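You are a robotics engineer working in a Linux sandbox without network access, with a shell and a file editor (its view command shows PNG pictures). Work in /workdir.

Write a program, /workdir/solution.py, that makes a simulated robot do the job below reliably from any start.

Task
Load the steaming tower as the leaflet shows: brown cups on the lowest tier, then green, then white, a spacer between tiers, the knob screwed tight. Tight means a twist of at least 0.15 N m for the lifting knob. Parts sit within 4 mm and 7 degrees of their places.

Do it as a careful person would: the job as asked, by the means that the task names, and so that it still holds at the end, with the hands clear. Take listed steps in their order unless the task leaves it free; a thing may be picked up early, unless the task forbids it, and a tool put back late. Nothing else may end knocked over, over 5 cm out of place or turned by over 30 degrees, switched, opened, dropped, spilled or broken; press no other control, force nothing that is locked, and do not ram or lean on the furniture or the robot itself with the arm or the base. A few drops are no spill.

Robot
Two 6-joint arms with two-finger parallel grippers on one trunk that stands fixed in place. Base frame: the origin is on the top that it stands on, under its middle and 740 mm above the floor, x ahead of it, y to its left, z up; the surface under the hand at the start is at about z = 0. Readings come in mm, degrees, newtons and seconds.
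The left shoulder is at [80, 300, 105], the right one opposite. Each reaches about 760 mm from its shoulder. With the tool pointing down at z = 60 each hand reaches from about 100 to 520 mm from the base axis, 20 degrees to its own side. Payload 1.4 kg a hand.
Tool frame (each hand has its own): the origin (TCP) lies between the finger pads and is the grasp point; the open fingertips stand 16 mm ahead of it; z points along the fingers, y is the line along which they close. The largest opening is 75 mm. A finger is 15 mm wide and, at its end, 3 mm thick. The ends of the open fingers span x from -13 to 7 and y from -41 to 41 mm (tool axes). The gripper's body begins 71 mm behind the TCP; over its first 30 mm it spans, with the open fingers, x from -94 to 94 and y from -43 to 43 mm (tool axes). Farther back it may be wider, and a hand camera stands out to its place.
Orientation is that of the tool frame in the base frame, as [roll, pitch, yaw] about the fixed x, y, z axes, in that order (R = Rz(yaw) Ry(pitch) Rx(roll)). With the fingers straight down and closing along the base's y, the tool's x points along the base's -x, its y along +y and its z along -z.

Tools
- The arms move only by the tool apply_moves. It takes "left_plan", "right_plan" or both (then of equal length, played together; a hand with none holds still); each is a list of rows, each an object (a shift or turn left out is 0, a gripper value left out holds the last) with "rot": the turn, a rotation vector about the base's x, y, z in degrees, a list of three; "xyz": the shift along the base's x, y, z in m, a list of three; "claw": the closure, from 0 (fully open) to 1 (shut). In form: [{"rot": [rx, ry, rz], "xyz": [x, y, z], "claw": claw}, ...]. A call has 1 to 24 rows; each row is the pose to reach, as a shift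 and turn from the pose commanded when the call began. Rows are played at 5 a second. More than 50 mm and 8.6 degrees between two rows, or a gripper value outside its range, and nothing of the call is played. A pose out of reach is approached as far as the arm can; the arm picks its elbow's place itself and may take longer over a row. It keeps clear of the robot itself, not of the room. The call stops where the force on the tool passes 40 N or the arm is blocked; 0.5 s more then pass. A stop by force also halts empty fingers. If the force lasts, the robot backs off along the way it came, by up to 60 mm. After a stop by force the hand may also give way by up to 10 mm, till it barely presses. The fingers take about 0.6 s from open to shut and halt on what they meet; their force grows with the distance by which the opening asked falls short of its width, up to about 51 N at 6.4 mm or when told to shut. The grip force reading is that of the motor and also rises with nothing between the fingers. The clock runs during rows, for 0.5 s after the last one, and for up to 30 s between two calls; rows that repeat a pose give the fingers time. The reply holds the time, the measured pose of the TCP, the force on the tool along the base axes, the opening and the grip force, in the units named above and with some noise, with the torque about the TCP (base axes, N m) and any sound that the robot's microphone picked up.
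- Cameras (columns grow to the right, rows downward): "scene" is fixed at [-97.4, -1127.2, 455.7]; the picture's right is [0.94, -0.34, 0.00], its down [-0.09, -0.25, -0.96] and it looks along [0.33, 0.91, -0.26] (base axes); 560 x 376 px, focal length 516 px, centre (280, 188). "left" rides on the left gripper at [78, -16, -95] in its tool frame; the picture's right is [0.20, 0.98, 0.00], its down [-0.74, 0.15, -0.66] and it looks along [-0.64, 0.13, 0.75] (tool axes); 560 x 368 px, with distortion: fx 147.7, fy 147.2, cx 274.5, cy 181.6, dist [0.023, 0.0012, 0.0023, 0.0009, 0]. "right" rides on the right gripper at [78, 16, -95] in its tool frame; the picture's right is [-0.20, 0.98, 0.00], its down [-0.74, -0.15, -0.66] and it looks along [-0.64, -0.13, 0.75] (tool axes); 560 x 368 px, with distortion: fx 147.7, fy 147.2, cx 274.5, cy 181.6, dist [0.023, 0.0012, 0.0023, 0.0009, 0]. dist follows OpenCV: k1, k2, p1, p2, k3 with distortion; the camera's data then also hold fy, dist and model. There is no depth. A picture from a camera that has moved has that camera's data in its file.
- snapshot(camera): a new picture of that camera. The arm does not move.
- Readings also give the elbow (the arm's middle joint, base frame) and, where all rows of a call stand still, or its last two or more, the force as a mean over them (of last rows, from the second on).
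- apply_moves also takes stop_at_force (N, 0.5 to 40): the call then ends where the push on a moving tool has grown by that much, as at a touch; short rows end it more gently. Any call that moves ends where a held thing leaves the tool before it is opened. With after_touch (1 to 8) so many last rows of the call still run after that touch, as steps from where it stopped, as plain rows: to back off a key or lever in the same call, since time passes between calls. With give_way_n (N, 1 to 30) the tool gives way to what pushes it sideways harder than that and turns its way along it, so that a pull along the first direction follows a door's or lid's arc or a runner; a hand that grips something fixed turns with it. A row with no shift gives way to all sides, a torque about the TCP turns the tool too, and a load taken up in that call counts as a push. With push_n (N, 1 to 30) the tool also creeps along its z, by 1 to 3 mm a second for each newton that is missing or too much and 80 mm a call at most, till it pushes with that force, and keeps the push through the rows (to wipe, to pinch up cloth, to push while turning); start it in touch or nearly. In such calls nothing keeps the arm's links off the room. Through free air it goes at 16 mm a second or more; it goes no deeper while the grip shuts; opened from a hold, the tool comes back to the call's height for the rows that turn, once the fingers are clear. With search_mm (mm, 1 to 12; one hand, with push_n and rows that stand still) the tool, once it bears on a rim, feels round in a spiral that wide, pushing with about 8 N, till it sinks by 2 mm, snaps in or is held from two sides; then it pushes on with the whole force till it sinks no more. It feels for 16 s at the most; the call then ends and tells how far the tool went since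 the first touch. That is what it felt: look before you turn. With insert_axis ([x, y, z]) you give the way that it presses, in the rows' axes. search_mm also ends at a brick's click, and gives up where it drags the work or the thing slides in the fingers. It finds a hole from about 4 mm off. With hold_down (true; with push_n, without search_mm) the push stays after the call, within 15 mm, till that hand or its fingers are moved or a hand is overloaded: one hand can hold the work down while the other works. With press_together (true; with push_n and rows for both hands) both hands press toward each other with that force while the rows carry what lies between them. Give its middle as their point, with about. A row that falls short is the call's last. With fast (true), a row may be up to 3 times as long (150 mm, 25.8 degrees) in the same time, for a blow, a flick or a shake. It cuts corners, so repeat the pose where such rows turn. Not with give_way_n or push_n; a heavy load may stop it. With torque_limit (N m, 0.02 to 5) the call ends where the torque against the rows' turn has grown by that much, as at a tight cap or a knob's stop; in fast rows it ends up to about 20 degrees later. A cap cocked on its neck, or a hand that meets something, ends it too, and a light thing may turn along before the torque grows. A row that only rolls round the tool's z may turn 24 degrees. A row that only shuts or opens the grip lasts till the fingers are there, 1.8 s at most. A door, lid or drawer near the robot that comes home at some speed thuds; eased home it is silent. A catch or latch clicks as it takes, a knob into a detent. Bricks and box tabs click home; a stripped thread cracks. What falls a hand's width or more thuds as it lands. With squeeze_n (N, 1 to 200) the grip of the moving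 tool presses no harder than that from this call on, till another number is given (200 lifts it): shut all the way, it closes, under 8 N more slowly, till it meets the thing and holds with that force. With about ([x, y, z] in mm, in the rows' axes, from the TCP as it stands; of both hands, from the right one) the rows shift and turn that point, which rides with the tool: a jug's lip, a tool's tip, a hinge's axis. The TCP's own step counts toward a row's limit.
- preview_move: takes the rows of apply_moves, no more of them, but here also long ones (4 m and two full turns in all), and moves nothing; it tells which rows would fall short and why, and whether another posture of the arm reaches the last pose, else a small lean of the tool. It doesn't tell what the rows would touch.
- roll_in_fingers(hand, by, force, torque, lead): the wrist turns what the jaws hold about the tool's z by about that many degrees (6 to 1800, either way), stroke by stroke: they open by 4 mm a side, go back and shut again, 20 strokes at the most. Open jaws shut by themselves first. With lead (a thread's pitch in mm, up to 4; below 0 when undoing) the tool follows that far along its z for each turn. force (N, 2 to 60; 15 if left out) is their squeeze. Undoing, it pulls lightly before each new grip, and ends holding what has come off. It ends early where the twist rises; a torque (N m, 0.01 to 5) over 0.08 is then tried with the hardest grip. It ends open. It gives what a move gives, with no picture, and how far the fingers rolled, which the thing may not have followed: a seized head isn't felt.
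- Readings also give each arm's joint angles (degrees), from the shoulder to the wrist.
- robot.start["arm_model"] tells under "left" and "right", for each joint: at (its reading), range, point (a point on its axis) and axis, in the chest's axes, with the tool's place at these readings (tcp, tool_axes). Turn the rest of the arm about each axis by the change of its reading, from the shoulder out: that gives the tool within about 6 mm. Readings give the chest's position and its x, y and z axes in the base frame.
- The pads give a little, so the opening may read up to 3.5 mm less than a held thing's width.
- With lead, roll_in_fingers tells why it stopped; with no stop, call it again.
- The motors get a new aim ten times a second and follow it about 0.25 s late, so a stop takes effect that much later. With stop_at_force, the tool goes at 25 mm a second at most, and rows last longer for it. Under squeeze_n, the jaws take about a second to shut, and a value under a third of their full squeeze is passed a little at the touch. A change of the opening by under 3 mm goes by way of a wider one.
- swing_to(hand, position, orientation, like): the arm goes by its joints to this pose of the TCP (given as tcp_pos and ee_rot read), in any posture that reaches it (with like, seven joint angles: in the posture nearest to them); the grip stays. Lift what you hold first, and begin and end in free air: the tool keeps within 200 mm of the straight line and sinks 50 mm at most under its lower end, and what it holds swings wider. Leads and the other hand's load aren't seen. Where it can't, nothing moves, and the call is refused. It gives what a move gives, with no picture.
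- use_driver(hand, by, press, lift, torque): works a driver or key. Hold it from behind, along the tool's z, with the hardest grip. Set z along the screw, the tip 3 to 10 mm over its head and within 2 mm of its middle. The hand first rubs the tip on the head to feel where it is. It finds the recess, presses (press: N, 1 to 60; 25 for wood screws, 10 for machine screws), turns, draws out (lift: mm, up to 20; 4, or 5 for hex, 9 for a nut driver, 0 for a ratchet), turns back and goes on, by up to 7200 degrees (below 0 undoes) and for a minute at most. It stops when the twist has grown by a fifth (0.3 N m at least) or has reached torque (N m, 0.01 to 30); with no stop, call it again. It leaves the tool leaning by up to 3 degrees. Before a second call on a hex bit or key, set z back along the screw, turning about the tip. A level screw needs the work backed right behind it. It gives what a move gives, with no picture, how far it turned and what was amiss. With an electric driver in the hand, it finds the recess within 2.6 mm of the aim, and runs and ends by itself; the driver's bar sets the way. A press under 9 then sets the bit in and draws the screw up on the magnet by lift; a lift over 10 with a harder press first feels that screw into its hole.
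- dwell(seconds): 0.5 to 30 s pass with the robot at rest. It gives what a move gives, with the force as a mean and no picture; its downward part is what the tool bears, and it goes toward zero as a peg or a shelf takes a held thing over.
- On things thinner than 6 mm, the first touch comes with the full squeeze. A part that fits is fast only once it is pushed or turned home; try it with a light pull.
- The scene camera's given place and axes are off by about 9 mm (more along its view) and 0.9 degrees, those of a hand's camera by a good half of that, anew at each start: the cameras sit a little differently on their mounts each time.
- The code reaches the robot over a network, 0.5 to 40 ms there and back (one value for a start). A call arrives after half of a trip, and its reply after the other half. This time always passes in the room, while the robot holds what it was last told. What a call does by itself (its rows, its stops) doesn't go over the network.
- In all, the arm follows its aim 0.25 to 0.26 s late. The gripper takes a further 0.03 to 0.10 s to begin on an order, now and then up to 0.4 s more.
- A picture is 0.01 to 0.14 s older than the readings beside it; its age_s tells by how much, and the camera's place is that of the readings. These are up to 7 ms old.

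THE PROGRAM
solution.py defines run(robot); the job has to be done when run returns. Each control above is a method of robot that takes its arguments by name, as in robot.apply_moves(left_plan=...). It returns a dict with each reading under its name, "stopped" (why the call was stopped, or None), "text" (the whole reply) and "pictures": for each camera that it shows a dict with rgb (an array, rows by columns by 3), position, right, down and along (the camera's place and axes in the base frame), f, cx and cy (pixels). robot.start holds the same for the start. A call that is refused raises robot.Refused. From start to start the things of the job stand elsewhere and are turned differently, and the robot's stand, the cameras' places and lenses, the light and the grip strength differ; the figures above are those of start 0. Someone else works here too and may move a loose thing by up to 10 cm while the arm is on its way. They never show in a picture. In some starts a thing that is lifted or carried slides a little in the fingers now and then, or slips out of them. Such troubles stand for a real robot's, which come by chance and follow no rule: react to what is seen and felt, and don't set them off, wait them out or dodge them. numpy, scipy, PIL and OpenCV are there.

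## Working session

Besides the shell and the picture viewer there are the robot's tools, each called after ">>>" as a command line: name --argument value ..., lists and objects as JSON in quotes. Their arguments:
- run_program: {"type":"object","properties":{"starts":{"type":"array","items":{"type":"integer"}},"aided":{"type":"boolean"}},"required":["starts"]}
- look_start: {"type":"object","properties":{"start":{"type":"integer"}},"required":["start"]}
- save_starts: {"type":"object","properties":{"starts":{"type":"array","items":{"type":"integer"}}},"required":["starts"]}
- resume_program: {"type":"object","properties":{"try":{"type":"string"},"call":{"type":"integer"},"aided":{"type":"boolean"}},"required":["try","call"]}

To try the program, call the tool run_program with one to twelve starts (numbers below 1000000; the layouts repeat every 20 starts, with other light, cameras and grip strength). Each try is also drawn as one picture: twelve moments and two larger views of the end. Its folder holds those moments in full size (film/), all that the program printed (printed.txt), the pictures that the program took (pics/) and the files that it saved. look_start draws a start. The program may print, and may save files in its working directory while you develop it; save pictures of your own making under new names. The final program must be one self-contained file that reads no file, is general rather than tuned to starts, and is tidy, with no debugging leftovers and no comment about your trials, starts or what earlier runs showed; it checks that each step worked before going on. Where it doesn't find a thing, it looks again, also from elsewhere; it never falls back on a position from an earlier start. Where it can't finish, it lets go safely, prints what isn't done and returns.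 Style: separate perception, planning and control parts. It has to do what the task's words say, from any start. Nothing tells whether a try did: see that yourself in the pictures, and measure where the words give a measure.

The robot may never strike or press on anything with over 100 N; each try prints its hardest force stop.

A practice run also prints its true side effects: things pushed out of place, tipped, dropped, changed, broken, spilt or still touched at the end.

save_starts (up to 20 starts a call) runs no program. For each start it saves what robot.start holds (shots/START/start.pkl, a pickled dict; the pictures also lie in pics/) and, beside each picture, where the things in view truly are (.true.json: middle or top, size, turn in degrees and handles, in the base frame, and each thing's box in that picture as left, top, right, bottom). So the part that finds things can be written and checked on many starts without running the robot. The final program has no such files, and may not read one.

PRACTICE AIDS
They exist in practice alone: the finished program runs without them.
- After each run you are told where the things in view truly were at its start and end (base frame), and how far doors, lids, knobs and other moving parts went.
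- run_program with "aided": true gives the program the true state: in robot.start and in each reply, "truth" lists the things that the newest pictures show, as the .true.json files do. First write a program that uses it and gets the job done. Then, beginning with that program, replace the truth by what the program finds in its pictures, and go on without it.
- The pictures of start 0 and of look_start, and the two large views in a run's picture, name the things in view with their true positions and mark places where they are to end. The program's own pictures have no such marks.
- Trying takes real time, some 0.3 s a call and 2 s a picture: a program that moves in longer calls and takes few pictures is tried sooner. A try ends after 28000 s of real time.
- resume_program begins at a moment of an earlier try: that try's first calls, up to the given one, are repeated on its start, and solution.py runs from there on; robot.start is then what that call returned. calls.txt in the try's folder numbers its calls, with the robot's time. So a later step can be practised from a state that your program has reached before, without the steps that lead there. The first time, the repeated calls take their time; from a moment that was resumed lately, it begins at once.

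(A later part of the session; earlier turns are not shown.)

View /workdir/dev/m318.png

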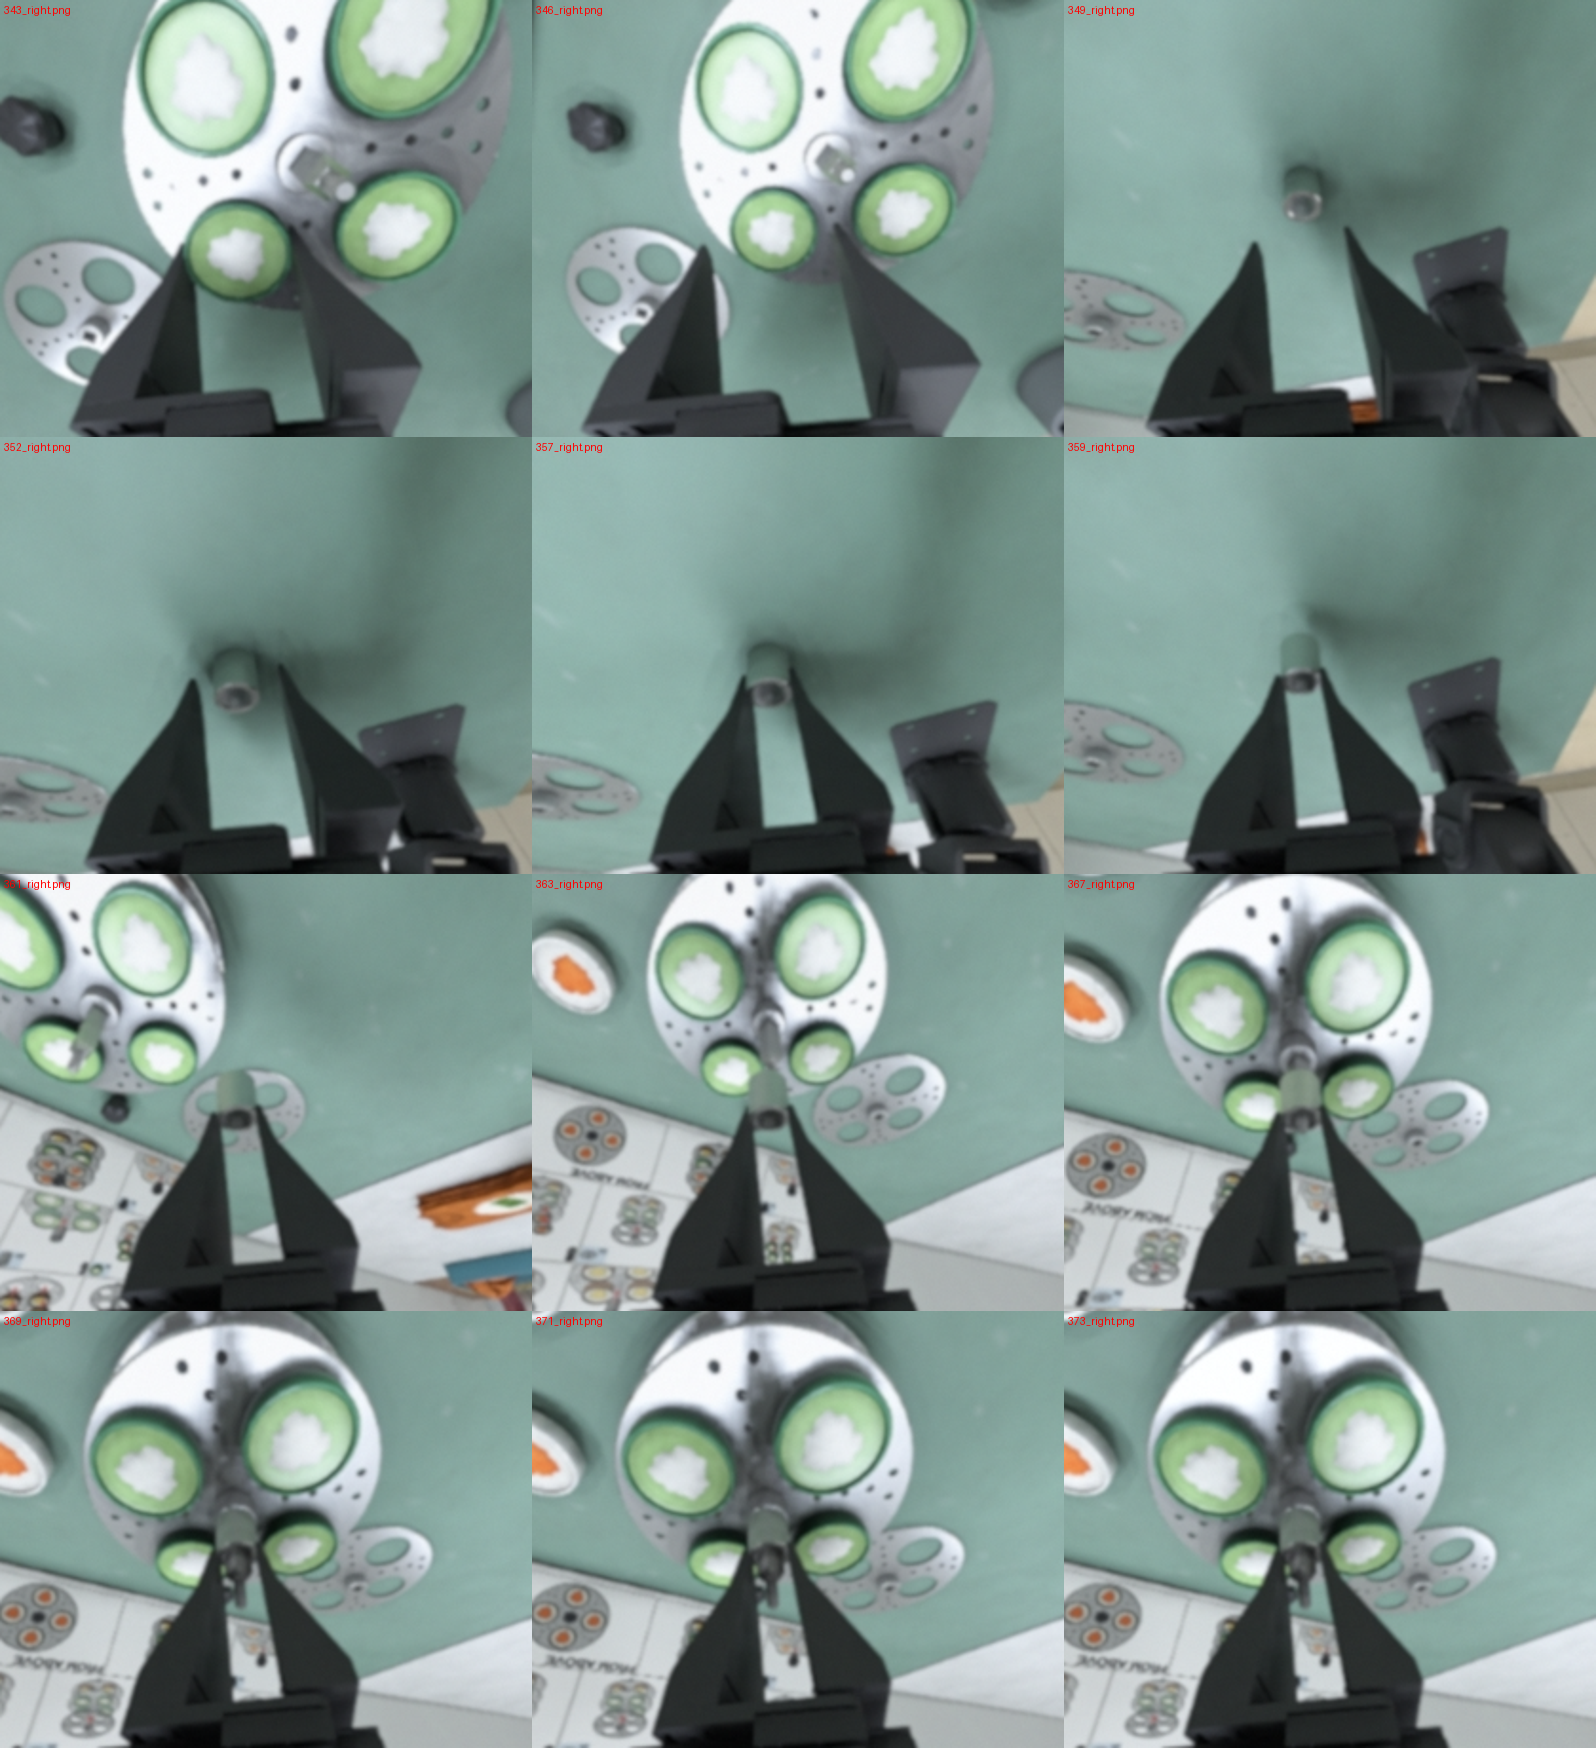

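```bash
cd /workdir; cat src/40_plan.py
```

```text
# ======================================================================================
# Planning
# ======================================================================================


class Hitch(Exception):
    """A step did not work out; it can be tried again after a new look."""


class NoWay(Hitch):
    """A move cannot be planned, so nothing has moved."""


@dataclass(frozen=True)
class Grip:
    height: float       # of the pinch, over the part's face
    depth: float        # of the pinch, ahead of the TCP
    width: float
    opening: float
    squeeze: float      # N


GRIPS = {**dict.fromkeys(CUPS, Grip(-2.5, 8.0, 52.0, 70.0, 14.0)),
         "spacer": Grip(-5.0, 9.0, 20.5, 42.0, 30.0),
         "tier": Grip(HUB_TOP - 3.5, 10.0, 24.0, 44.0, 200.0),
         "knob": Grip(-9.0, 8.0, 28.5, 48.0, 30.0)}
LOW_GRIPS = {**dict.fromkeys(CUPS, Grip(-10.0, 11.5, 52.0, 70.0, 14.0)),    # for parts that have fallen over
             "spacer": Grip(-13.0, 10.0, 20.5, 42.0, 20.0),
             "tier": GRIPS["tier"],
             "knob": Grip(-9.0, 11.0, 28.5, 48.0, 20.0)}
PINCH_X = -1.0
TILTS = np.arange(-25, 41, 5) * DEG
YAWS = np.arange(48) * np.pi / 24
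HOVER = 40.0
RELEASE = 12.0      # how much the jaws open to let go
HAND_ROOM = 135.0   # from the post: beyond this, the tower does not keep a hand from a part
JOINT_MARGIN = 1.5 * DEG
# The mast and each arm's first link, as cylinders (x, y, radius, top).
ROBOT_CYLINDERS = [(0, 0, 50, 140), (0, 0, 30, 900), (30, 0, 33, 900),
                   *((*shoulder(hand)[:2], *size) for hand in SIDE for size in ((58, 150), (46, 200)))]


def raised(pose, by):
    return shift(z=by) @ pose


def pinch(kind, tilt):
    """A part's pose in the tool frame when it is pinched with the hand tilted about the jaws' line."""
    grip = GRIPS[kind]
    return shift(PINCH_X, 0, grip.depth) @ turn(Y, tilt - np.pi) @ shift(z=-grip.height)


def stance_of(hand, pose):
    """A tool pose as bearing, distance and height from the arm's foot, then roll, tilt and bank."""
    out = pose[:2, 3] - shoulder(hand)[:2]
    bearing = np.arctan2(out[1], out[0])
    angles = Rotation.from_matrix((turn(Z, -bearing) @ pose @ turn(Y, np.pi))[:3, :3]).as_euler("ZYX")
    return np.r_[bearing, norm(out), pose[2, 3], angles * [1, -1, 1]]


def pose_of(hand, stances):
    bearing, distance, height, roll, tilt, bank = np.moveaxis(np.asarray(stances, float), -1, 0)
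    poses = turn(Z, bearing + roll) @ turn(Y, -tilt) @ turn(X, bank) @ turn(Y, np.pi)
    poses[..., :3, 3] = np.stack([distance * np.cos(bearing), distance * np.sin(bearing), height], axis=-1)
    return shift(*shoulder(hand)[:2]) @ poses


def reach(model, poses, most_lean=0.0):
    """Joint angles for a list of poses, each leaning outward as little as it must; NaN if none do."""
    leans = np.arange(0, most_lean + 1e-6, 0.5 * DEG)[:, None]
    out = poses[:, :2, 3] - shoulder(model.hand)[:2]
    bearing = turn(Z, np.arctan2(out[:, 1], out[:, 0]))
    options = bearing @ turn(Y, -leans) @ inverse(bearing) @ poses
    options[..., :3, 3] = poses[:, :3, 3]
    joints = model.joints(options)
    fits = within_limits(joints, JOINT_MARGIN) & (abs(backward(model.hand, options)[..., 3:]) < WRIST_STOPS).all(-1)
    return np.where(fits.any(0)[:, None], joints[fits.argmax(0), range(len(poses))], np.nan)


def nodded(joints, by):
    """Joint angles with the tool raised by the shoulder alone."""
    return joints - np.eye(6)[1] * by / (norm(chain(joints)[:2, 3]) - SHOULDER_OFFSET)


def surface(pieces, pitch=9.0):
    """Points spread over the faces of convex pieces."""
    points = []
    for corners in pieces:
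        for a, b, c in corners[ConvexHull(corners).simplices]:
            count = int(max(norm(b - a), norm(c - a)) / pitch * 2) + 1
            points += [a + (i * (b - a) + j * (c - a)) / count for i in range(count + 1) for j in range(count + 1 - i)]
    points = np.vstack([*pieces, points])
    return points[np.unique((points / pitch).round(), axis=0, return_index=True)[1]]


@functools.cache
def hand_surface(hand, opening):
    return surface(hand_pieces(hand, opening))


def load_surface(load):
    """Points on the underside and sides of a held part, in the tool frame."""
    radius, foot = RADIUS[load.kind], -FACE[load.kind]
    under = grid(radius, 7).reshape(-1, 3)
    under = under[norm(under) < (0.6 * radius if load.kind in CUPS else radius)] + [0, 0, foot]
    return carry(load.pose, np.vstack([under, radius * compass(48) + [0, 0, foot / 2], shell(load.kind)]))


class Space:
    """The obstacles at one moment."""

    def __init__(self, world, without=()):
        self.room, self.post = world.room, carry(world.tower.pose, np.array([0, 0, STUD_TOP]))
        self.cylinders = np.array(ROBOT_CYLINDERS + [
            (*part.pose[:2, 3], radius, part.pose[2, 3] + top)
            for part in world.parts() if part not in without for radius, top in part.cylinders()], np.float32)

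    def distance(self, points, ease=0.0):
        """From points to the nearest obstacle; the table and the discs count as lower by ease."""
        x, y, z = np.moveaxis(points, -1, 0).astype(np.float32)
        nearest = np.minimum(self.room.clearance(points), z + ease)
        for cx, cy, radius, top in self.cylinders:
            if max(x.min() - cx, cx - x.max(), y.min() - cy, cy - y.max()) < radius + 55 and z.min() < top + 55:
                above = z - top + (ease if radius == RADIUS["tier"] else 0)
                nearest = np.minimum(nearest, np.maximum(np.sqrt((x - cx) ** 2 + (y - cy) ** 2) - radius, above))
        return nearest

    def spare(self, model, joints, opening, load=None):
        """For each posture, the room left round hand and load beyond the least that they need."""
        local = hand_surface(model.hand, 4 * round(opening / 4))
        need, ease = 2 + 0.035 * norm(local), np.maximum(16 - 0.4 * norm(local - [0, 0, 16]), 0)
        if load:
            local = np.vstack([local, load_surface(load)])
            need, ease = (np.pad(a, (0, len(local) - len(a)), constant_values=v) for a, v in ((need, 2), (ease, 0)))
        spare, valid = np.full(len(joints), -np.inf), np.isfinite(joints).all(1)
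        if valid.any():
            tools = model.tool(joints[valid])
            points = local @ tools[:, :3, :3].transpose(0, 2, 1) + tools[:, None, :3, 3]
            spare[valid] = np.minimum((self.distance(points, ease) - need).min(1),
                                      self.distance(forearm(model.hand, joints[valid])).min(1) - 45)
        return spare

    def crowding(self, model, joints, load=None):
        """How deep hand and load are in the zone where the post may be if the tower has been moved."""
        local = np.vstack(hand_pieces(model.hand, 60) + ([load_surface(load)] if load else []))
        tools = model.tool(joints)
        points = local @ tools[:, :3, :3].transpose(0, 2, 1) + tools[:, None, :3, 3] - self.post
        return np.maximum(np.minimum(110 - norm(points[..., :2]), 18 - points[..., 2]).max(1), 0)


def forearm(hand, joints):
    """Points along the forearm and wrist."""
    q = joints.T
    elbow = (shift(*shoulder(hand)) @ turn(Z, q[0]) @ shift(SHOULDER_OFFSET) @ turn(Y, q[1])
             @ shift(*UPPER_ARM) @ turn(Y, q[2]))
    frames = [elbow @ shift(FOREARM[0], 0, z) for z in np.linspace(40, FOREARM[2], 6)]
    frames += [frames[-1] @ turn(Y, q[3]) @ shift(x, 0, WRIST[2]) for x in (0, -45)]
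    return np.stack([frame[:, :3, 3] for frame in frames], axis=1)


def trace(model, stances, most_lean):
    """Joint angles in small steps along a line of stances."""
    line = []
    for a, b in zip(stances, stances[1:]):
        length = max(abs(b - a) * [max(a[1], b[1]), 1, 1, 100, 100, 100])
        line.append(np.linspace(a, b, int(np.ceil(length / 10)) + 1)[1:])
    return reach(model, pose_of(model.hand, np.vstack([*line, stances[-1:]])), most_lean)


def most_lean(load):
    return (15 if load and load.kind in CUPS else 25 if load else 40) * DEG


def routes(first, last):
    """Lines of stances that lead from one stance to another."""
    yield [first, last]
    for share in (0, 0.3, 0.6):
        via = np.r_[first[:2] + share * (last - first)[:2], min(first[2], last[2]), last[3:]]
        yield [first, via, last]
        yield [first, via, np.r_[via[:2], last[2:]], last]
    for inward, low in itertools.product((600, 400, 320, 240, 170), (0, 100, 135, 170, 200)):
        high = max(low, first[2], last[2])
        ends = [np.r_[end[:2], max(end[2], min(high, 720 - 1.2 * end[1])), end[3:]] for end in (first, last)]
        inner = [np.r_[end[0], np.clip(end[1], 170, inward), high, end[3:]] for end in (first, last)]
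        if low in (0, high):
            yield [first, ends[0], *inner, ends[1], last]
            yield [first, *inner, last]
        else:
            # Some turns of the hand are within the wrist's range only low down.
            turns = [[np.r_[place[:2], low, end[3:]] for end in (first, last)] for place in inner]
            yield [first, *turns[0], np.r_[inner[0][:3], last[3:]], inner[1], last]
            yield [first, inner[0], np.r_[inner[1][:3], first[3:]], *turns[1], last]


def plan_route(space, model, start, goal, opening, load=None, wary=True):
    """A clear way between two tool poses, as joint angles; a load is carried low, and a wary
    way keeps wide of the post. If need be, it begins and ends with a step aside."""
    first, last = stance_of(model.hand, start), stance_of(model.hand, goal)
    best, least, cramped = None, np.inf, 2000
    for asides in itertools.product((0, -70, 70), repeat=2):
        for route in routes(*(end + np.eye(6)[0] * aside / end[1] for end, aside in zip((first, last), asides))):
            joints = trace(model, np.array([first, *route, last]), most_lean(load))
            if np.isnan(joints).any():
                continue
            cost = np.maximum(model.tool(joints)[:, 2, 3] * bool(load) / 80, 1) ** 2
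            cost = cost.sum() + wary * space.crowding(model, joints, load).sum() / 10
            if cost < least:
                spare = space.spare(model, joints, opening, load)
                steps = np.arange(len(joints))
                wanted = np.minimum(np.minimum(spare[0] + 2 * steps, spare[-1] + 2 * steps[::-1]), 18)
                cost += 3 * np.maximum(wanted - spare, 0).sum() + cramped * (spare < np.minimum(wanted - 3, 5)).any()
                if cost < least and (spare > np.minimum(wanted - 3, 0)).all():
                    best, least = joints, cost
        if least < cramped and asides[1] >= 0:
            break
    if best is None:
        raise NoWay("no clear way was found")
    return best


def plan_viewpoint(space, model, view, tower, tried, opening, load):
    """A pose near the first one tried from where the camera sees the tower past hand and load."""
    poses = np.array([shift(*way) @ tried[0] for far in (35, 70, 130, 170, 210) for way in far * compass(16)])
    poses[:, 2, 3] = max(tried[0][2, 3], 178)
    joints = reach(model, poses, most_lean(load))
    view, best, least = copy.copy(view), tried[0], np.inf
    for k in np.flatnonzero(space.spare(model, joints, opening, load) > 12):
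        view.camera = model.camera(joints[k])
        vents = view.sample(tower.pose @ tower.deck(), VENTS[None])[1].sum()
        apart = [norm((poses[k] - pose)[:2, 3]) for pose in tried]
        cost = apart[0] + norm(view.eye(tower.pose)[:2]) - 25 * min(vents, 16)
        if min(apart) > 30 * len(tried) and cost < least:
            best, least = poses[k], cost
    return best


def plan_inspection(space, model, place):
    """Up to three poses from where the camera sees a place closely, from different sides."""
    stances = [np.r_[stance_of(model.hand, shift(*place + aside))[:2], height, roll, 0, 0]
               for aside in np.vstack([np.zeros(3), 45 * compass(6), 90 * compass(8), 150 * compass(8)])
               for height in (100, 140, 180) for roll in np.arange(-90, 91, 30) * DEG]
    joints = reach(model, pose_of(model.hand, stances), most_lean(None))
    usable = np.flatnonzero(space.spare(model, joints, 70) > 12)
    if not len(usable):
        return []
    tools, eyes = model.tool(joints[usable]), model.camera(joints[usable])[:, :3, 3]
    x, y, z = np.einsum("ki,kij->jk", place - eyes, tools[:, :3, :3])
    past_fingers = (abs(x / z + 0.38) < 0.14) & (abs(y / z) < 0.5)
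    hidden = np.clip(1 - space.distance(np.linspace(place, eyes, 16)[3:]).min(0) / 25, 0, 1)
    costs = norm(place - eyes) + 500 * ~past_fingers + 300 * hidden + 20 * space.crowding(model, joints[usable])
    ways, chosen = (place - eyes) / norm(place - eyes)[:, None], set()
    for _ in range(3):
        chosen.add(usable[costs.argmin()])
        costs += 400 * np.maximum(1 - norm(ways - ways[costs.argmin()]) / 0.65, 0)
    return pose_of(model.hand, sorted((stances[k] for k in chosen), key=lambda stance: stance[3]))


def approach_costs(space, model, tools, rise, opening):
    """How awkward it is to come straight down to each tool pose from so far above; inf if impossible."""
    shape, tools = tools.shape[:-2], tools.reshape(-1, 4, 4)
    joints = np.array([reach(model, raised(tools, by), lean) for by, lean in rise])
    joints[:, np.isnan(joints).any(axis=(0, 2))] = np.nan
    spare = np.full(len(tools), np.inf)
    for level in joints:
        alive = spare > 0
        spare[alive] = np.minimum(spare[alive], space.spare(model, level[alive], opening))
    margin = np.minimum(joints[0] - JOINT_LOW, JOINT_HIGH - joints[0]).min(1)
    cost = (np.maximum(12 - spare, 0) ** 2 / 12 + np.maximum(6 - margin / DEG, 0) + abs(joints[0, :, 5])
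            + np.maximum(68 - joints[..., 2].min(0) / DEG, 0) ** 2 / 150)
    return np.where(spare > 0, cost, np.inf).reshape(shape)


TABLE_RISE = ((0, 0), (HOVER, 8 * DEG))


def release_height(kind, seat, hold):
    """How far over its seat a part must be let go, to keep the fingertips off the disc and the post off the hand."""
    if kind == "knob":
        return 0.0
    if kind in CUPS:
        return max(1 - SEATED_RIM - carry(inverse(hold), box((-5, 5), (-35, 35), [16]))[:, 2].min(), 0.0)
    headroom = (hold[2, 3] + 61) / abs(hold[2, 2]) - 3 * abs(hold[0, 2]) - 7
    return max(STUD_TOP - headroom - seat[2, 3], 0.0)


def contact_height(kind, seat):
    """How far over its seat a part first needs to be exactly in line."""
    return 0.0 if kind in CUPS else (STUD_TOP if kind == "knob" else POST_TOP) + FACE[kind] - seat[2, 3]


def entry_height(kind, seat):
    """How far over its seat a part hangs clear of the tower."""
    return 32.0 if kind in CUPS else STUD_TOP + FACE[kind] + 6 - seat[2, 3]


def tower_rise(kind, seat, hold, reserve=0.0):
    """The heights over a seat that a part passes, and how much it may lean there."""
    lean, lowest = 0 if reserve else 2.5 * DEG, release_height(kind, seat, hold)
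    return ((lowest - reserve / 2, lean), (max(contact_height(kind, seat), lowest) + reserve, lean),
            (entry_height(kind, seat) + reserve, lean + (8 if kind in CUPS else 4) * DEG))


def tools_at(pose, holds):
    """The tool poses, for each yaw, that have a part at a pose."""
    return pose @ turn(Z, YAWS) @ inverse(holds)[..., None, :, :]


def elbow_room(space, points):
    """The level distance from places on the table to the nearest obstacle."""
    x, y, radius, _ = space.cylinders.T
    return np.minimum(space.room.clearance(points * [1, 1, 0]),
                      (norm(points[:, None, :2] - np.c_[x, y]) - radius).min(1))


def free_places(space, kind, count, hands, near=(), aloof=0.0):
    """Roomy places on the table, so far from the post, those first that suit some hands and are near some points."""
    points = grid(460, 20).reshape(-1, 3) + [300, 0, 0]
    for centre, least in ((0, 130), (space.post, aloof + RADIUS[kind]), *((shoulder(hand), 205) for hand in SIDE)):
        points = points[norm((points - centre)[:, :2]) > least]
    room = elbow_room(space, points) - RADIUS[kind]
    cost = (sum(abs(norm((points - shoulder(hand))[:, :2]) - 300) for hand in hands)
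            + sum(norm((points - point)[:, :2]) for point in near) - 4 * np.minimum(room, 50))
    chosen = []
    for k in np.argsort(cost):
        if len(chosen) < count and room[k] > 12 and all(norm(points[k] - other) > 70 for other in chosen):
            chosen.append(points[k])
    return chosen


def repeat_costs(failed, hand, tools):
    """A penalty on tool poses that are like grasps that have failed."""
    unlike = [norm(gap(grasp, tools.reshape(-1, 4, 4)) / np.repeat([30, 0.4], 3))
              for failed_hand, grasp in failed if failed_hand == hand]
    return sum(25 * np.exp(-np.reshape(distance, tools.shape[:-2]) ** 2) for distance in unlike)


@dataclass
class Transfer:
    cost: float = np.inf
    hand: str = None
    part: Part = None
    hold: np.ndarray = None     # the part's pose in the tool frame
    seat: np.ndarray = None     # on the tower, in its frame
    spot: np.ndarray = None     # on the table, where it cannot go there in one move


class Planner:
    """Chooses the part, hand, grasp and seat for the next part of a kind."""

    def __init__(self, world, models, kind, failed=()):
        self.world, self.models, self.kind, self.failed = world, models, kind, failed
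        self.holds = pinch(kind, TILTS)
        eyes = (turn(Z, YAWS) @ inverse(self.holds)[:, None])[..., :2, :]
        self.grasp_costs = {}
        for hand in models:
            # A tier is best held so that the camera looks at the tower through one of its holes.
            x, y = np.moveaxis(eyes @ MOUNT[hand][:, 3], -1, 0)
            blindness = (kind == "tier") * 1.5 * (1 - np.cos(4 * np.arctan2(y, x)))
            self.grasp_costs[hand] = (TILTS[:, None] / (10 * DEG) - 0.6) ** 2 + blindness

    def table_costs(self, hand, pose, without):
        return approach_costs(Space(self.world, without), self.models[hand], tools_at(pose, self.holds),
                              TABLE_RISE, GRIPS[self.kind].opening)

    def pick_costs(self, hand, part):
        """As table_costs, shunning grasps that hide the part from the camera or are like those that failed."""
        costs, tools = self.table_costs(hand, part.pose, [part]), tools_at(part.pose, self.holds)
        sight = np.linspace(part.pose[:3, 3], (raised(tools, HOVER) @ MOUNT[hand])[..., :3, 3], 12)[3:]
        costs += 10 * (Space(self.world, [part]).distance(sight).min(0) < 8)
        return costs + repeat_costs(self.failed, hand, tools)

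    def seat_costs(self, hand, seat):
        space, pose = Space(self.world), self.world.tower.pose @ seat
        costs = np.array([approach_costs(space, self.models[hand], tools_at(pose, hold),
                                         tower_rise(self.kind, seat, hold, 4), GRIPS[self.kind].width + RELEASE)
                          for hold in self.holds])
        if self.kind == "knob":
            strokes = [plan_stroke(space, self.models[hand], raised(pose, THREAD_LENGTH), hold) for hold in self.holds]
            costs += [[max(30 - len(stroke), 0) / 3] for stroke in strokes]
        return costs

    def best_ending(self, costs):
        """The least cost of putting down each grasp; a tier fits in four turns, the others in any."""
        ways = 4 if self.kind == "tier" else len(YAWS)
        return np.tile(costs.reshape(len(TILTS), ways, -1).min(1), ways)

    def transfer(self, hand, part, costs, **target):
        costs = costs + self.grasp_costs[hand]
        tilt, yaw = np.unravel_index(costs.argmin(), costs.shape)
        return Transfer(costs[tilt, yaw], hand, part, self.holds[tilt] @ turn(Z, -YAWS[yaw]), **target)

    def choose(self):
        """The next transfer, leaving seats for the other parts that they too can reach."""
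        parts, seats = self.world.sure(self.kind), self.world.tower.seats(self.kind)
        picks = {(hand, part): self.pick_costs(hand, part) for hand in self.models for part in parts}
        ends = {(hand, k): self.best_ending(self.seat_costs(hand, seat))
                for hand in self.models for k, seat in enumerate(seats)}
        direct = {(part, k): min((self.transfer(hand, part, picks[hand, part] + ends[hand, k], seat=seat)
                                  for hand in self.models), key=lambda move: move.cost)
                  for part in parts for k, seat in enumerate(seats)}
        order = min(itertools.permutations(range(len(seats)), len(parts)), default=[0] * len(parts),
                    key=lambda order: sum(min(direct[pair].cost, 40) for pair in zip(parts, order)))
        best = min((direct[pair] for pair in zip(parts, order)), key=lambda move: move.cost, default=Transfer())
        for part, k in zip(parts, order):
            if best.cost > 22:
                relay = self.relay(part, {hand: picks[hand, part] for hand in self.models},
                                   {hand: ends[hand, k] for hand in self.models})
                best = min(best, relay, key=lambda move: move.cost)
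        if np.isinf(best.cost):
            raise NoWay(f"no {self.kind} is within reach")
        return best

    def relay(self, part, picks, ends, aloof=0.0):
        """A transfer to a place on the table, so far from the tower, from where a second one reaches the seat."""
        best = Transfer()
        hands = [*self.models, min(self.models, key=lambda hand: picks[hand].min())]
        for place in free_places(Space(self.world, [part]), self.kind, 8, hands, aloof=aloof):
            spot = upright(place, FACE[self.kind])
            there = {hand: self.table_costs(hand, spot, [part]) for hand in self.models}
            for step in range(0, len(YAWS) // 4, 2) if self.kind == "tier" else [0]:
                turned = {hand: np.roll(costs, -step, axis=1) for hand, costs in there.items()}
                onward = min(self.transfer(hand, part, turned[hand] + ends[hand]).cost for hand in self.models)
                for hand in self.models:
                    costs = picks[hand] + self.best_ending(turned[hand]) + onward + 12
                    move = self.transfer(hand, part, costs, spot=spot @ turn(Z, YAWS[step]))
                    best = min(best, move, key=lambda move: move.cost)
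        return best

    def is_hemmed_in(self, part):
        """Whether a part stands so near the tower that, were it a little off, no hand could get down to it."""
        def is_lost(off):
            return all(np.isinf(self.table_costs(hand, shift(*off) @ part.pose, [part]).min()) for hand in self.models)

        near = norm((self.world.tower.pose - part.pose)[:2, 3]) < HAND_ROOM + RADIUS[self.kind]
        return near and any(map(is_lost, 6 * compass(4)))


def plan_clearing(world, models, failed):
    """A transfer that takes a part away before the growing tower hems it in; None if there is none."""
    for kind in dict.fromkeys(LEAFLET):
        now, later = Planner(world, models, kind, failed), Planner(world.foresee(kind), models, kind)
        for part in filter(later.is_hemmed_in, world.sure(kind)):
            picks = {hand: now.pick_costs(hand, part) for hand in models}
            move = now.relay(part, picks, dict.fromkeys(models, 0.0), HAND_ROOM)
            if np.isfinite(move.cost):
                return move
    return None


ATTITUDES = (turn(Z, YAWS)[:, None] @ turn(Y, np.arange(130, 231, 5) * DEG)).reshape(-1, 4, 4)     # with level jaws


def plan_gathering(space, model, part, failed):
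    """The cost and the tool pose for taking a fallen part, with the fingers as nearly along its axis as may be."""
    grip = LOW_GRIPS[part.kind]
    tools = shift(*carry(part.pose, np.array([0, 0, grip.height]))) @ ATTITUDES @ shift(-PINCH_X, 0, -grip.depth)
    axis = part.pose[:3, 2] @ tools[:, :3, :3]
    costs = (approach_costs(space, model, tools, TABLE_RISE, grip.opening) + repeat_costs(failed, model.hand, tools)
             + 400 * abs(axis[:, 1]) + 100 * np.arccos(np.clip(-axis[:, 2], -1, 1)))
    return costs.min(), tools[costs.argmin()]


def plan_standing(space, model, load, places):
    """The pose in which to leave a held part at one of some places, as nearly upright as the hand can tilt."""
    poses = ATTITUDES @ load.pose
    axes = poses[:, :3, 2]
    poses[:, :3, 3] = axes * FACE[load.kind] / 2 + np.outer(rest_height(load.kind, axes), [0, 0, 1])
    leans, best, least = np.arccos(np.clip(axes[:, 2], -1, 1)), None, np.inf
    for rank, place in enumerate(places):
        there = shift(*place[:2]) @ poses
        costs = approach_costs(space, model, there @ inverse(load.pose), TABLE_RISE, GRIPS[load.kind].opening)
        # A part that is left lying will have to be taken again with the opposite tilt.
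        by_yaw = costs.reshape(len(YAWS), -1)
        again = np.minimum(by_yaw[:, ::-1], np.roll(by_yaw, len(YAWS) // 2, axis=0)).ravel()
        costs += rank + 100 * leans + np.minimum(again, 20) * (leans > 45 * DEG)
        if costs.min() < least:
            best, least = there[costs.argmin()], costs.min()
    if best is None:
        raise NoWay("no free place is in reach")
    return best


def plan_feeling(space, model, tower, seat):
    """A tool pose, in the tower's frame, whose jaws would pinch a spacer on a seat."""
    tools = tools_at(seat, pinch("spacer", TILTS)).reshape(-1, 4, 4)
    rise = ((0, 0), (25, 0), (entry_height("spacer", seat), 6 * DEG))
    costs = approach_costs(space, model, tower.pose @ tools, rise, GRIPS["spacer"].opening)
    if np.isinf(costs.min()):
        raise NoWay("the post cannot be felt")
    return tools[costs.argmin()]


def plan_stroke(space, model, knob, hold, start=None):
    """A clockwise run of tool poses through which a grasp can turn the knob: from a start, or else the longest."""
    middle = -stance_of(model.hand, knob @ inverse(hold))[3]
    tools = knob @ turn(Z, middle + np.arange(110, -111, -5) * DEG) @ inverse(hold)
    free = np.all([space.spare(model, reach(model, raised(tools, by)), GRIPS["knob"].opening) > -3
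                   for by in (2, -3)], axis=0)
    if start is not None:
        here = norm(gap(start, tools)[:, 3:]).argmin()
        return tools[here:here + 1 + np.cumprod(free[here + 1:]).sum()]
    runs = ndimage.label(free)[0]
    return tools[free & (runs == np.bincount(runs, free).argmax())]


def plan_twisting(space, models, knob, favourite):
    """The hand and the grasp that allow long strokes with little tilt."""
    def merit(hand, tilt):
        stroke = 5 * DEG * len(plan_stroke(space, models[hand], knob, pinch("knob", tilt)))
        return stroke - 2 * abs(tilt) + 10 * (hand == favourite and stroke > 60 * DEG)

    hand, tilt = max(itertools.product(models, TILTS), key=lambda choice: merit(*choice))
    return hand, pinch("knob", tilt)


def plan_setting(space, model, load, poses, rise):
    """Of the poses where a held part may go, and its turns there, the easiest."""
    yaws = YAWS[::len(YAWS) // 4] if load.kind == "tier" else YAWS
    goals = np.array(poses)[:, None] @ turn(Z, yaws)
    costs = approach_costs(space, model, goals @ inverse(load.pose), rise, GRIPS[load.kind].width + RELEASE)
    costs += 8 * (np.arange(len(poses)) > 0)[:, None]
    k, yaw = np.unravel_index(costs.argmin(), costs.shape)
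    if np.isinf(costs[k, yaw]):
        raise NoWay(f"the {load.kind}'s place is out of reach with this grasp")
    return k, yaws[yaw]
```

```bash
cd /workdir; cat > dev/probe.py <<'E'
def run(robot):
    print(robot.start["text"][:1500]); print("stopped", robot.start.get("stopped"))
    seen = {}
    for cam in ("right", "scene"):
        r = robot.snapshot(camera=cam)
        for t in r.get("truth", []):
            if any(k in str(t.get("name", t))[:40] for k in ("tower", "spacer", "cup tier")): seen[str({k: v for k, v in t.items() if k != "box"})[:260]] = 1
    print(*seen, sep="\n")
    print(robot.dwell(seconds=1)["text"][:1200])
E
cp dev/probe.py solution.py; cat src/10_head.py | sed -n '85,240p'
```

```text
def upright(xy, z=0.0, yaw=0.0):
    return shift(xy[0], xy[1], z) @ turn(Z, yaw)


def compass(count, start=0.0):
    """Level unit vectors, evenly spread."""
    angles = start + np.arange(count) * 2 * np.pi / count
    return np.c_[np.cos(angles), np.sin(angles), np.zeros(count)]


CUPS = ("brown cup", "green cup", "white cup")
LEAFLET = [CUPS[0]] * 4 + ["spacer", "tier"] + [CUPS[1]] * 4 + ["spacer", "tier"] + [CUPS[2]] * 4 + ["knob"]

# A part's frame lies on its axis, in the face that the camera measures: the rim of a cup
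# or spacer, the top of the knob, the upper side of a disc. FACE is its height over the foot.
FACE = {**dict.fromkeys(CUPS, 26.0), "spacer": 26.0, "knob": 28.0, "tier": 3.3, "base": 19.3}
RADIUS = {**dict.fromkeys(CUPS, 26.0), "spacer": 10.0, "knob": 15.0, "tier": 82.0, "base": 82.0}
PROFILE = {**dict.fromkeys(CUPS, ((26, 0), (26, -14), (16, -26))),      # (radius, height)
           "spacer": ((10.2, 0), (10.2, -26)),
           "knob": ((10.2, 0), (14.7, -4), (14, -14), (10.2, -28)),
           "tier": ((82, 0), (82, -3.3))}
WEIGHT = {**dict.fromkeys(CUPS, 0.5), "spacer": 0.2, "knob": 0.2, "tier": 2.7}     # N
DISCS = ("tier", "base")
HOLES = 50 * compass(4)
HOLE_RADIUS, HUB_RADIUS = 22.0, 12.0
HUB_TOP, COLLAR_TOP, POST_TOP, STUD_TOP, SEATED_RIM = 13.7, 13.7, 94.5, 112.7, 14.0    # over a disc's face
THREAD_LENGTH, PITCH = 6.3, 1.0
TIGHT = 0.15    # N m beyond what it takes to turn the loose knob
TIER_PLAY = 5 * DEG
VENTS = np.vstack([radius * compass(4, QUARTER / 2 + aside)
                   for radius, aside in ((30, 0), (46, 0), (60, 0), (72, 0.11), (72, -0.11))])

SIDE = {"left": -1, "right": 1}
UPPER_ARM, FOREARM, WRIST, TOOL = (0, 0, 264), (-60, 0, 245), (0, 0, 74.03), (44, 0, 166.27)
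SHOULDER_OFFSET = 20.0
JOINT_LOW = np.array([-140, -88, 28, -88, -88, -118]) * DEG
JOINT_HIGH = np.array([140, 118, 175, 88, 88, 118]) * DEG
WRIST_STOPS = np.array([90, 90, 119]) * DEG     # in true angles, whatever the motors read
MOUNT = {"left": twist([78, -16, -95, -0.5995, -0.4896, 1.3038]),
         "right": twist([78, 16, -95, -0.5135, -0.6330, 1.6895])}


def shell(kind):
    """Rings of points on a part's surface."""
    return np.vstack([radius * compass(24) + [0, 0, z] for radius, z in PROFILE[kind]])


def shoulder(hand):
    return np.array([60.0, -300.0 * SIDE[hand], 105.0])


def chain(joints):
    """Tool pose(s) relative to the arm's first joint."""
    q = np.moveaxis(np.asarray(joints), -1, 0)
    return (turn(Z, q[0]) @ shift(SHOULDER_OFFSET) @ turn(Y, q[1]) @ shift(*UPPER_ARM)
            @ turn(Y, q[2]) @ shift(*FOREARM) @ turn(Y, q[3]) @ shift(*WRIST)
            @ turn(X, q[4]) @ turn(Z, q[5]) @ shift(*TOOL))


def forward(hand, joints):
    """Tool pose(s) as the motors reckon them."""
    return shift(*shoulder(hand)) @ chain(joints)


def backward(hand, pose):
    """Joint angles for tool pose(s) as the motors reckon them, regardless of the joints' limits."""
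    wrist = (pose @ shift(*-np.array(TOOL)))[..., :3, 3] - shoulder(hand)
    swing = np.arctan2(wrist[..., 1], wrist[..., 0])
    rest = turn(Z, -swing) @ pose
    pitch = np.arctan2(rest[..., 0, 2], rest[..., 2, 2]) % (2 * np.pi)
    out = norm(wrist[..., :2]) - SHOULDER_OFFSET - WRIST[2] * np.sin(pitch)
    up = wrist[..., 2] - WRIST[2] * np.cos(pitch)
    upper, fore = norm(UPPER_ARM), norm(FOREARM)
    cosine = (out ** 2 + up ** 2 - upper ** 2 - fore ** 2) / (2 * upper * fore)
    bend = np.arccos(np.clip(cosine, -1, 1))
    lift = np.arctan2(out, up) - np.arctan2(fore * np.sin(bend), upper + fore * cosine)
    elbow = bend + np.arctan2(-FOREARM[0], FOREARM[2])
    return np.stack([swing, lift, elbow, pitch - lift - elbow, -np.arcsin(rest[..., 1, 2]),
                     np.arctan2(rest[..., 1, 0], rest[..., 1, 1])], axis=-1)


def within_limits(joints, margin=0.0):
    return ((joints > JOINT_LOW + margin) & (joints < JOINT_HIGH - margin)).all(axis=-1)
```

>>> resume_program --try "025_start318" --call 333 --aided true

```text
start 318: the program ran to its end; ended at 505 s after 3 calls; force stops 0; side effects: tower spacer2 is still touched; picture: runs/026_start318/film.png
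truly, at the start (base frame, mm): tower base middle [337.0, -54.0, 66.0], turned -93.0 degrees; bean cake cup middle [335.0, -377.0, 13.0], turned -43.0 degrees; bean cake cup middle [168.0, -175.0, 13.0], turned -76.0 degrees; bean cake cup middle [499.0, -280.0, 13.0], turned 20.0 degrees; bean cake cup middle [417.0, -282.0, 13.0], turned -121.0 degrees; tier spacer middle [142.0, -18.0, 13.0], turned -99.0 degrees; cup tier middle [402.0, 149.0, 9.0], turned -83.0 degrees; pandan cake cup middle [202.0, -398.0, 13.0], turned 15.0 degrees; pandan cake cup middle [499.0, -197.0, 13.0], turned -27.0 degrees; pandan cake cup middle [335.0, -277.0, 13.0], turned 93.0 degrees; pandan cake cup middle [605.0, -330.0, 13.0], turned 92.0 degrees; tier spacer middle [144.0, 96.0, 13.0], turned 55.0 degrees; cup tier middle [219.0, 350.0, 9.0], turned 179.0 degrees; shrimp cake cup middle [463.0, -379.0, 13.0], turned -42.0 degrees; shrimp cake cup middle [299.0, -193.0, 13.0], turned 59.0 degrees; shrimp cake cup middle [205.0, -263.0, 13.0], turned -71.0 degrees
truly, at the end (base frame, mm): tower base middle [336.0, -55.0, 66.0], turned -93.0 degrees; bean cake cup middle [285.0, -54.0, 20.0], turned 89.0 degrees; bean cake cup middle [339.0, -5.0, 20.0], turned 92.0 degrees; cup tier middle [402.0, 149.0, 9.0], turned -83.0 degrees; pandan cake cup middle [331.0, -106.0, 63.0], turned 131.0 degrees; pandan cake cup middle [285.0, -51.0, 63.0], turned 66.0 degrees; pandan cake cup middle [385.0, -60.0, 63.0], turned 142.0 degrees; pandan cake cup middle [341.0, -5.0, 63.0], turned -18.0 degrees; tier spacer middle [336.0, -55.0, 89.0], turned 42.0 degrees; cup tier middle [336.0, -55.0, 68.0], turned -95.0 degrees; shrimp cake cup middle [463.0, -379.0, 13.0], turned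 -42.0 degrees; shrimp cake cup middle [299.0, -193.0, 13.0], turned 59.0 degrees; shrimp cake cup middle [205.0, -263.0, 13.0], turned -71.0 degrees; shrimp cake cup middle [398.0, -187.0, 13.0], turned -177.0 degrees; lifting knob middle [479.0, 9.0, 14.0], turned -98.0 degrees; folded orange t-shirt middle [266.0, 705.0, 31.0], turned -89.0 degrees
time_s: 503.6
left_tcp_pos: [196.5, 458.4, 184.9]
left_ee_rot: [179.5, 3.3, -134.8]
left_wrist_force: [-0.9, -0.3, -0.1]
left_mean force: [0.24, 0.03, -0.08]
left_torque: [0.01, 0.0, 0.0]
left_width: 35.9
left_grasp_force: 0.1
left_joint angles: [-48.4, -5.6, 0.0, 95.7, 86.5, 90.3, -3.1]
left_elbow: [59.0, 294.7, 368.4]
right_tcp_pos: [334.0, -51.8, 118.3]
right_ee_rot: [179.2, 14.1, -137.7]
right_wrist_force: [-3.2, -1.9, 4.9]
right_mean force: [-3.17, -2.15, 4.85]
right_torque: [0.02, 0.0, -0.03]
right_width: 19.6
right_grasp_force: 28.7
right_joint angles: [41.8, 18.0, 0.0, 84.4, 63.5, 89.1, -0.5]
right_elbow: [138.3, -232.6, 357.5]
right joints allow a turn about the tool's z of: [120.0, -120.0]
chest position: [0.2, 0.0, 105.0]
chest axes: [[1.0, 0.0, 0.0001], [0.0, 1.0, 0.0], [-0.0001, 0.0, 1.0]]
stopped None
{'name': 'tower base', 'centre': [336.0, -55.0, 66.0], 'size': [164.0, 164.0, 132.0], 'yaw': -93.0, 'tilt': 0, 'foot_top_z': [0.0, 132.0]}
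{'name': 'tier spacer', 'centre': [336.0, -55.0, 46.0], 'size': [20.0, 20.0, 26.0], 'yaw': -133.0, 'tilt': 0, 'foot_top_z': [33.0, 59.0]}
{'name': 'cup tier', 'centre': [402.0, 149.0, 9.0], 'size': [164.0, 164.0, 17.0], 'yaw': -83.0, 'tilt': 0, 'foot_top_z': [0.0, 17.0]}
{'name': 'tier spacer', 'centre': [336.0, -55.0, 89.0], 'size': [20.0, 20.0, 26.0], 'yaw': 42.0, 'tilt': 1, 'foot_top_z': [76.0, 102.0]}
{'name': 'cup tier', 'centre': [336.0, -55.0, 68.0], 'size': [164.0, 164.0, 17.0], 'yaw': -95.0, 'tilt': 0, 'foot_top_z': [58.0, 77.0]}
time_s: 505.2
left_tcp_pos: [196.5, 458.4, 184.9]
left_ee_rot: [179.5, 3.3, -134.8]
left_wrist_force: [0.7, -0.6, 0.3]
left_mean force: [0.21, -0.27, 0.04]
left_torque: [0.02, 0.01, 0.01]
left_width: 35.9
left_grasp_force: 0.1
left_joint angles: [-48.4, -5.6, 0.0, 95.7, 86.6, 90.3, -3.1]
left_elbow: [59.0, 294.7, 368.4]
right_tcp_pos: [334.1, -51.8, 118.3]
right_ee_rot: [179.2, 14.1, -137.6]
right_wrist_force: [-2.6, -3.1, 4.5]
right_mean force: [-3.13, -2.42, 5.28]
right_torque: [0.05, -0.02, -0.03]
right_width: 19.6
right_grasp_force: 29.0
right_joint angles: [41.8, 18.0, 0.0, 84.4, 63.5, 89.1, -0.5]
right_elbow: [138.3, -232.6, 357.5]
chest position: [0.2, 0.0, 105.0]
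chest axes: [[1.0, 0.0, 0.0001], [0.0, 1.0, 0.0], [-0.0001, 0.0, 1.0]]
```

>>> resume_program --try "025_start318" --call 335 --aided true

```text
start 318: the program ran to its end; ended at 507 s after 3 calls; force stops 0; side effects: tower spacer2 is still touched; picture: runs/027_start318/film.png
truly, at the start (base frame, mm): tower base middle [337.0, -54.0, 66.0], turned -93.0 degrees; bean cake cup middle [335.0, -377.0, 13.0], turned -43.0 degrees; bean cake cup middle [168.0, -175.0, 13.0], turned -76.0 degrees; bean cake cup middle [499.0, -280.0, 13.0], turned 20.0 degrees; bean cake cup middle [417.0, -282.0, 13.0], turned -121.0 degrees; tier spacer middle [142.0, -18.0, 13.0], turned -99.0 degrees; cup tier middle [402.0, 149.0, 9.0], turned -83.0 degrees; pandan cake cup middle [202.0, -398.0, 13.0], turned 15.0 degrees; pandan cake cup middle [499.0, -197.0, 13.0], turned -27.0 degrees; pandan cake cup middle [335.0, -277.0, 13.0], turned 93.0 degrees; pandan cake cup middle [605.0, -330.0, 13.0], turned 92.0 degrees; tier spacer middle [144.0, 96.0, 13.0], turned 55.0 degrees; cup tier middle [219.0, 350.0, 9.0], turned 179.0 degrees; shrimp cake cup middle [463.0, -379.0, 13.0], turned -42.0 degrees; shrimp cake cup middle [299.0, -193.0, 13.0], turned 59.0 degrees; shrimp cake cup middle [205.0, -263.0, 13.0], turned -71.0 degrees
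truly, at the end (base frame, mm): tower base middle [336.0, -55.0, 66.0], turned -93.0 degrees; bean cake cup middle [285.0, -54.0, 20.0], turned 89.0 degrees; bean cake cup middle [339.0, -5.0, 20.0], turned 92.0 degrees; cup tier middle [402.0, 149.0, 9.0], turned -83.0 degrees; pandan cake cup middle [331.0, -106.0, 63.0], turned 131.0 degrees; pandan cake cup middle [285.0, -51.0, 63.0], turned 66.0 degrees; pandan cake cup middle [385.0, -60.0, 63.0], turned 142.0 degrees; pandan cake cup middle [340.0, -6.0, 63.0], turned -18.0 degrees; tier spacer middle [336.0, -56.0, 144.0], turned 42.0 degrees; cup tier middle [336.0, -55.0, 68.0], turned -95.0 degrees; shrimp cake cup middle [463.0, -379.0, 13.0], turned -42.0 degrees; shrimp cake cup middle [299.0, -193.0, 13.0], turned 59.0 degrees; shrimp cake cup middle [205.0, -263.0, 13.0], turned -71.0 degrees; shrimp cake cup middle [398.0, -187.0, 13.0], turned -177.0 degrees; lifting knob middle [479.0, 9.0, 14.0], turned -98.0 degrees; folded orange t-shirt middle [266.0, 705.0, 31.0], turned -89.0 degrees
time_s: 505.6
left_tcp_pos: [196.5, 458.4, 184.9]
left_ee_rot: [179.5, 3.3, -134.8]
left_wrist_force: [-0.9, -0.3, -0.1]
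left_mean force: [0.24, 0.03, -0.08]
left_torque: [0.01, 0.0, 0.0]
left_width: 35.9
left_grasp_force: 0.1
left_joint angles: [-48.4, -5.6, 0.0, 95.7, 86.6, 90.3, -3.1]
left_elbow: [59.0, 294.7, 368.4]
right_tcp_pos: [333.8, -52.6, 173.7]
right_ee_rot: [179.3, 13.9, -137.7]
right_wrist_force: [-2.7, -2.1, -2.8]
right_mean force: [-3.06, -2.59, -3.08]
right_torque: [0.03, -0.02, 0.01]
right_width: 19.6
right_grasp_force: 28.7
right_joint angles: [41.8, 19.9, 0.0, 69.1, 77.1, 89.2, -0.5]
right_elbow: [144.3, -227.6, 354.5]
right joints allow a turn about the tool's z of: [120.0, -120.0]
chest position: [0.2, 0.0, 105.0]
chest axes: [[1.0, 0.0, 0.0], [0.0, 1.0, 0.0], [0.0, 0.0, 1.0]]
stopped None
{'name': 'tower base', 'centre': [336.0, -55.0, 66.0], 'size': [164.0, 164.0, 132.0], 'yaw': -93.0, 'tilt': 0, 'foot_top_z': [0.0, 132.0]}
{'name': 'cup tier', 'centre': [402.0, 149.0, 9.0], 'size': [164.0, 164.0, 17.0], 'yaw': -83.0, 'tilt': 0, 'foot_top_z': [0.0, 17.0]}
{'name': 'tier spacer', 'centre': [336.0, -56.0, 144.0], 'size': [20.0, 20.0, 26.0], 'yaw': 42.0, 'tilt': 1, 'foot_top_z': [130.0, 157.0]}
{'name': 'cup tier', 'centre': [336.0, -55.0, 68.0], 'size': [164.0, 164.0, 17.0], 'yaw': -95.0, 'tilt': 0, 'foot_top_z': [59.0, 76.0]}
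time_s: 507.2
left_tcp_pos: [196.5, 458.4, 184.9]
left_ee_rot: [179.5, 3.3, -134.8]
left_wrist_force: [0.7, -0.6, 0.3]
left_mean force: [0.21, -0.27, 0.04]
left_torque: [0.02, 0.01, 0.01]
left_width: 35.9
left_grasp_force: 0.1
left_joint angles: [-48.4, -5.6, 0.0, 95.7, 86.6, 90.3, -3.1]
left_elbow: [59.0, 294.7, 368.4]
right_tcp_pos: [333.9, -52.6, 173.8]
right_ee_rot: [179.3, 13.9, -137.7]
right_wrist_force: [-2.3, -2.6, -1.8]
right_mean force: [-2.31, -2.43, -2.64]
right_torque: [0.04, -0.02, 0.03]
right_width: 19.6
right_grasp_force: 29.1
right_joint angles: [41.8, 20.0, 0.0, 69.0, 77.1, 89.2, -0.5]
right_elbow: [144.3, -227.6, 354.5]
chest position: [0.2, 0.0, 105.0]
chest axes: [[1.0, 0.0, 0.0], [0.0, 1.0, 0.0], [0.0, 0.0, 1.0]]
```

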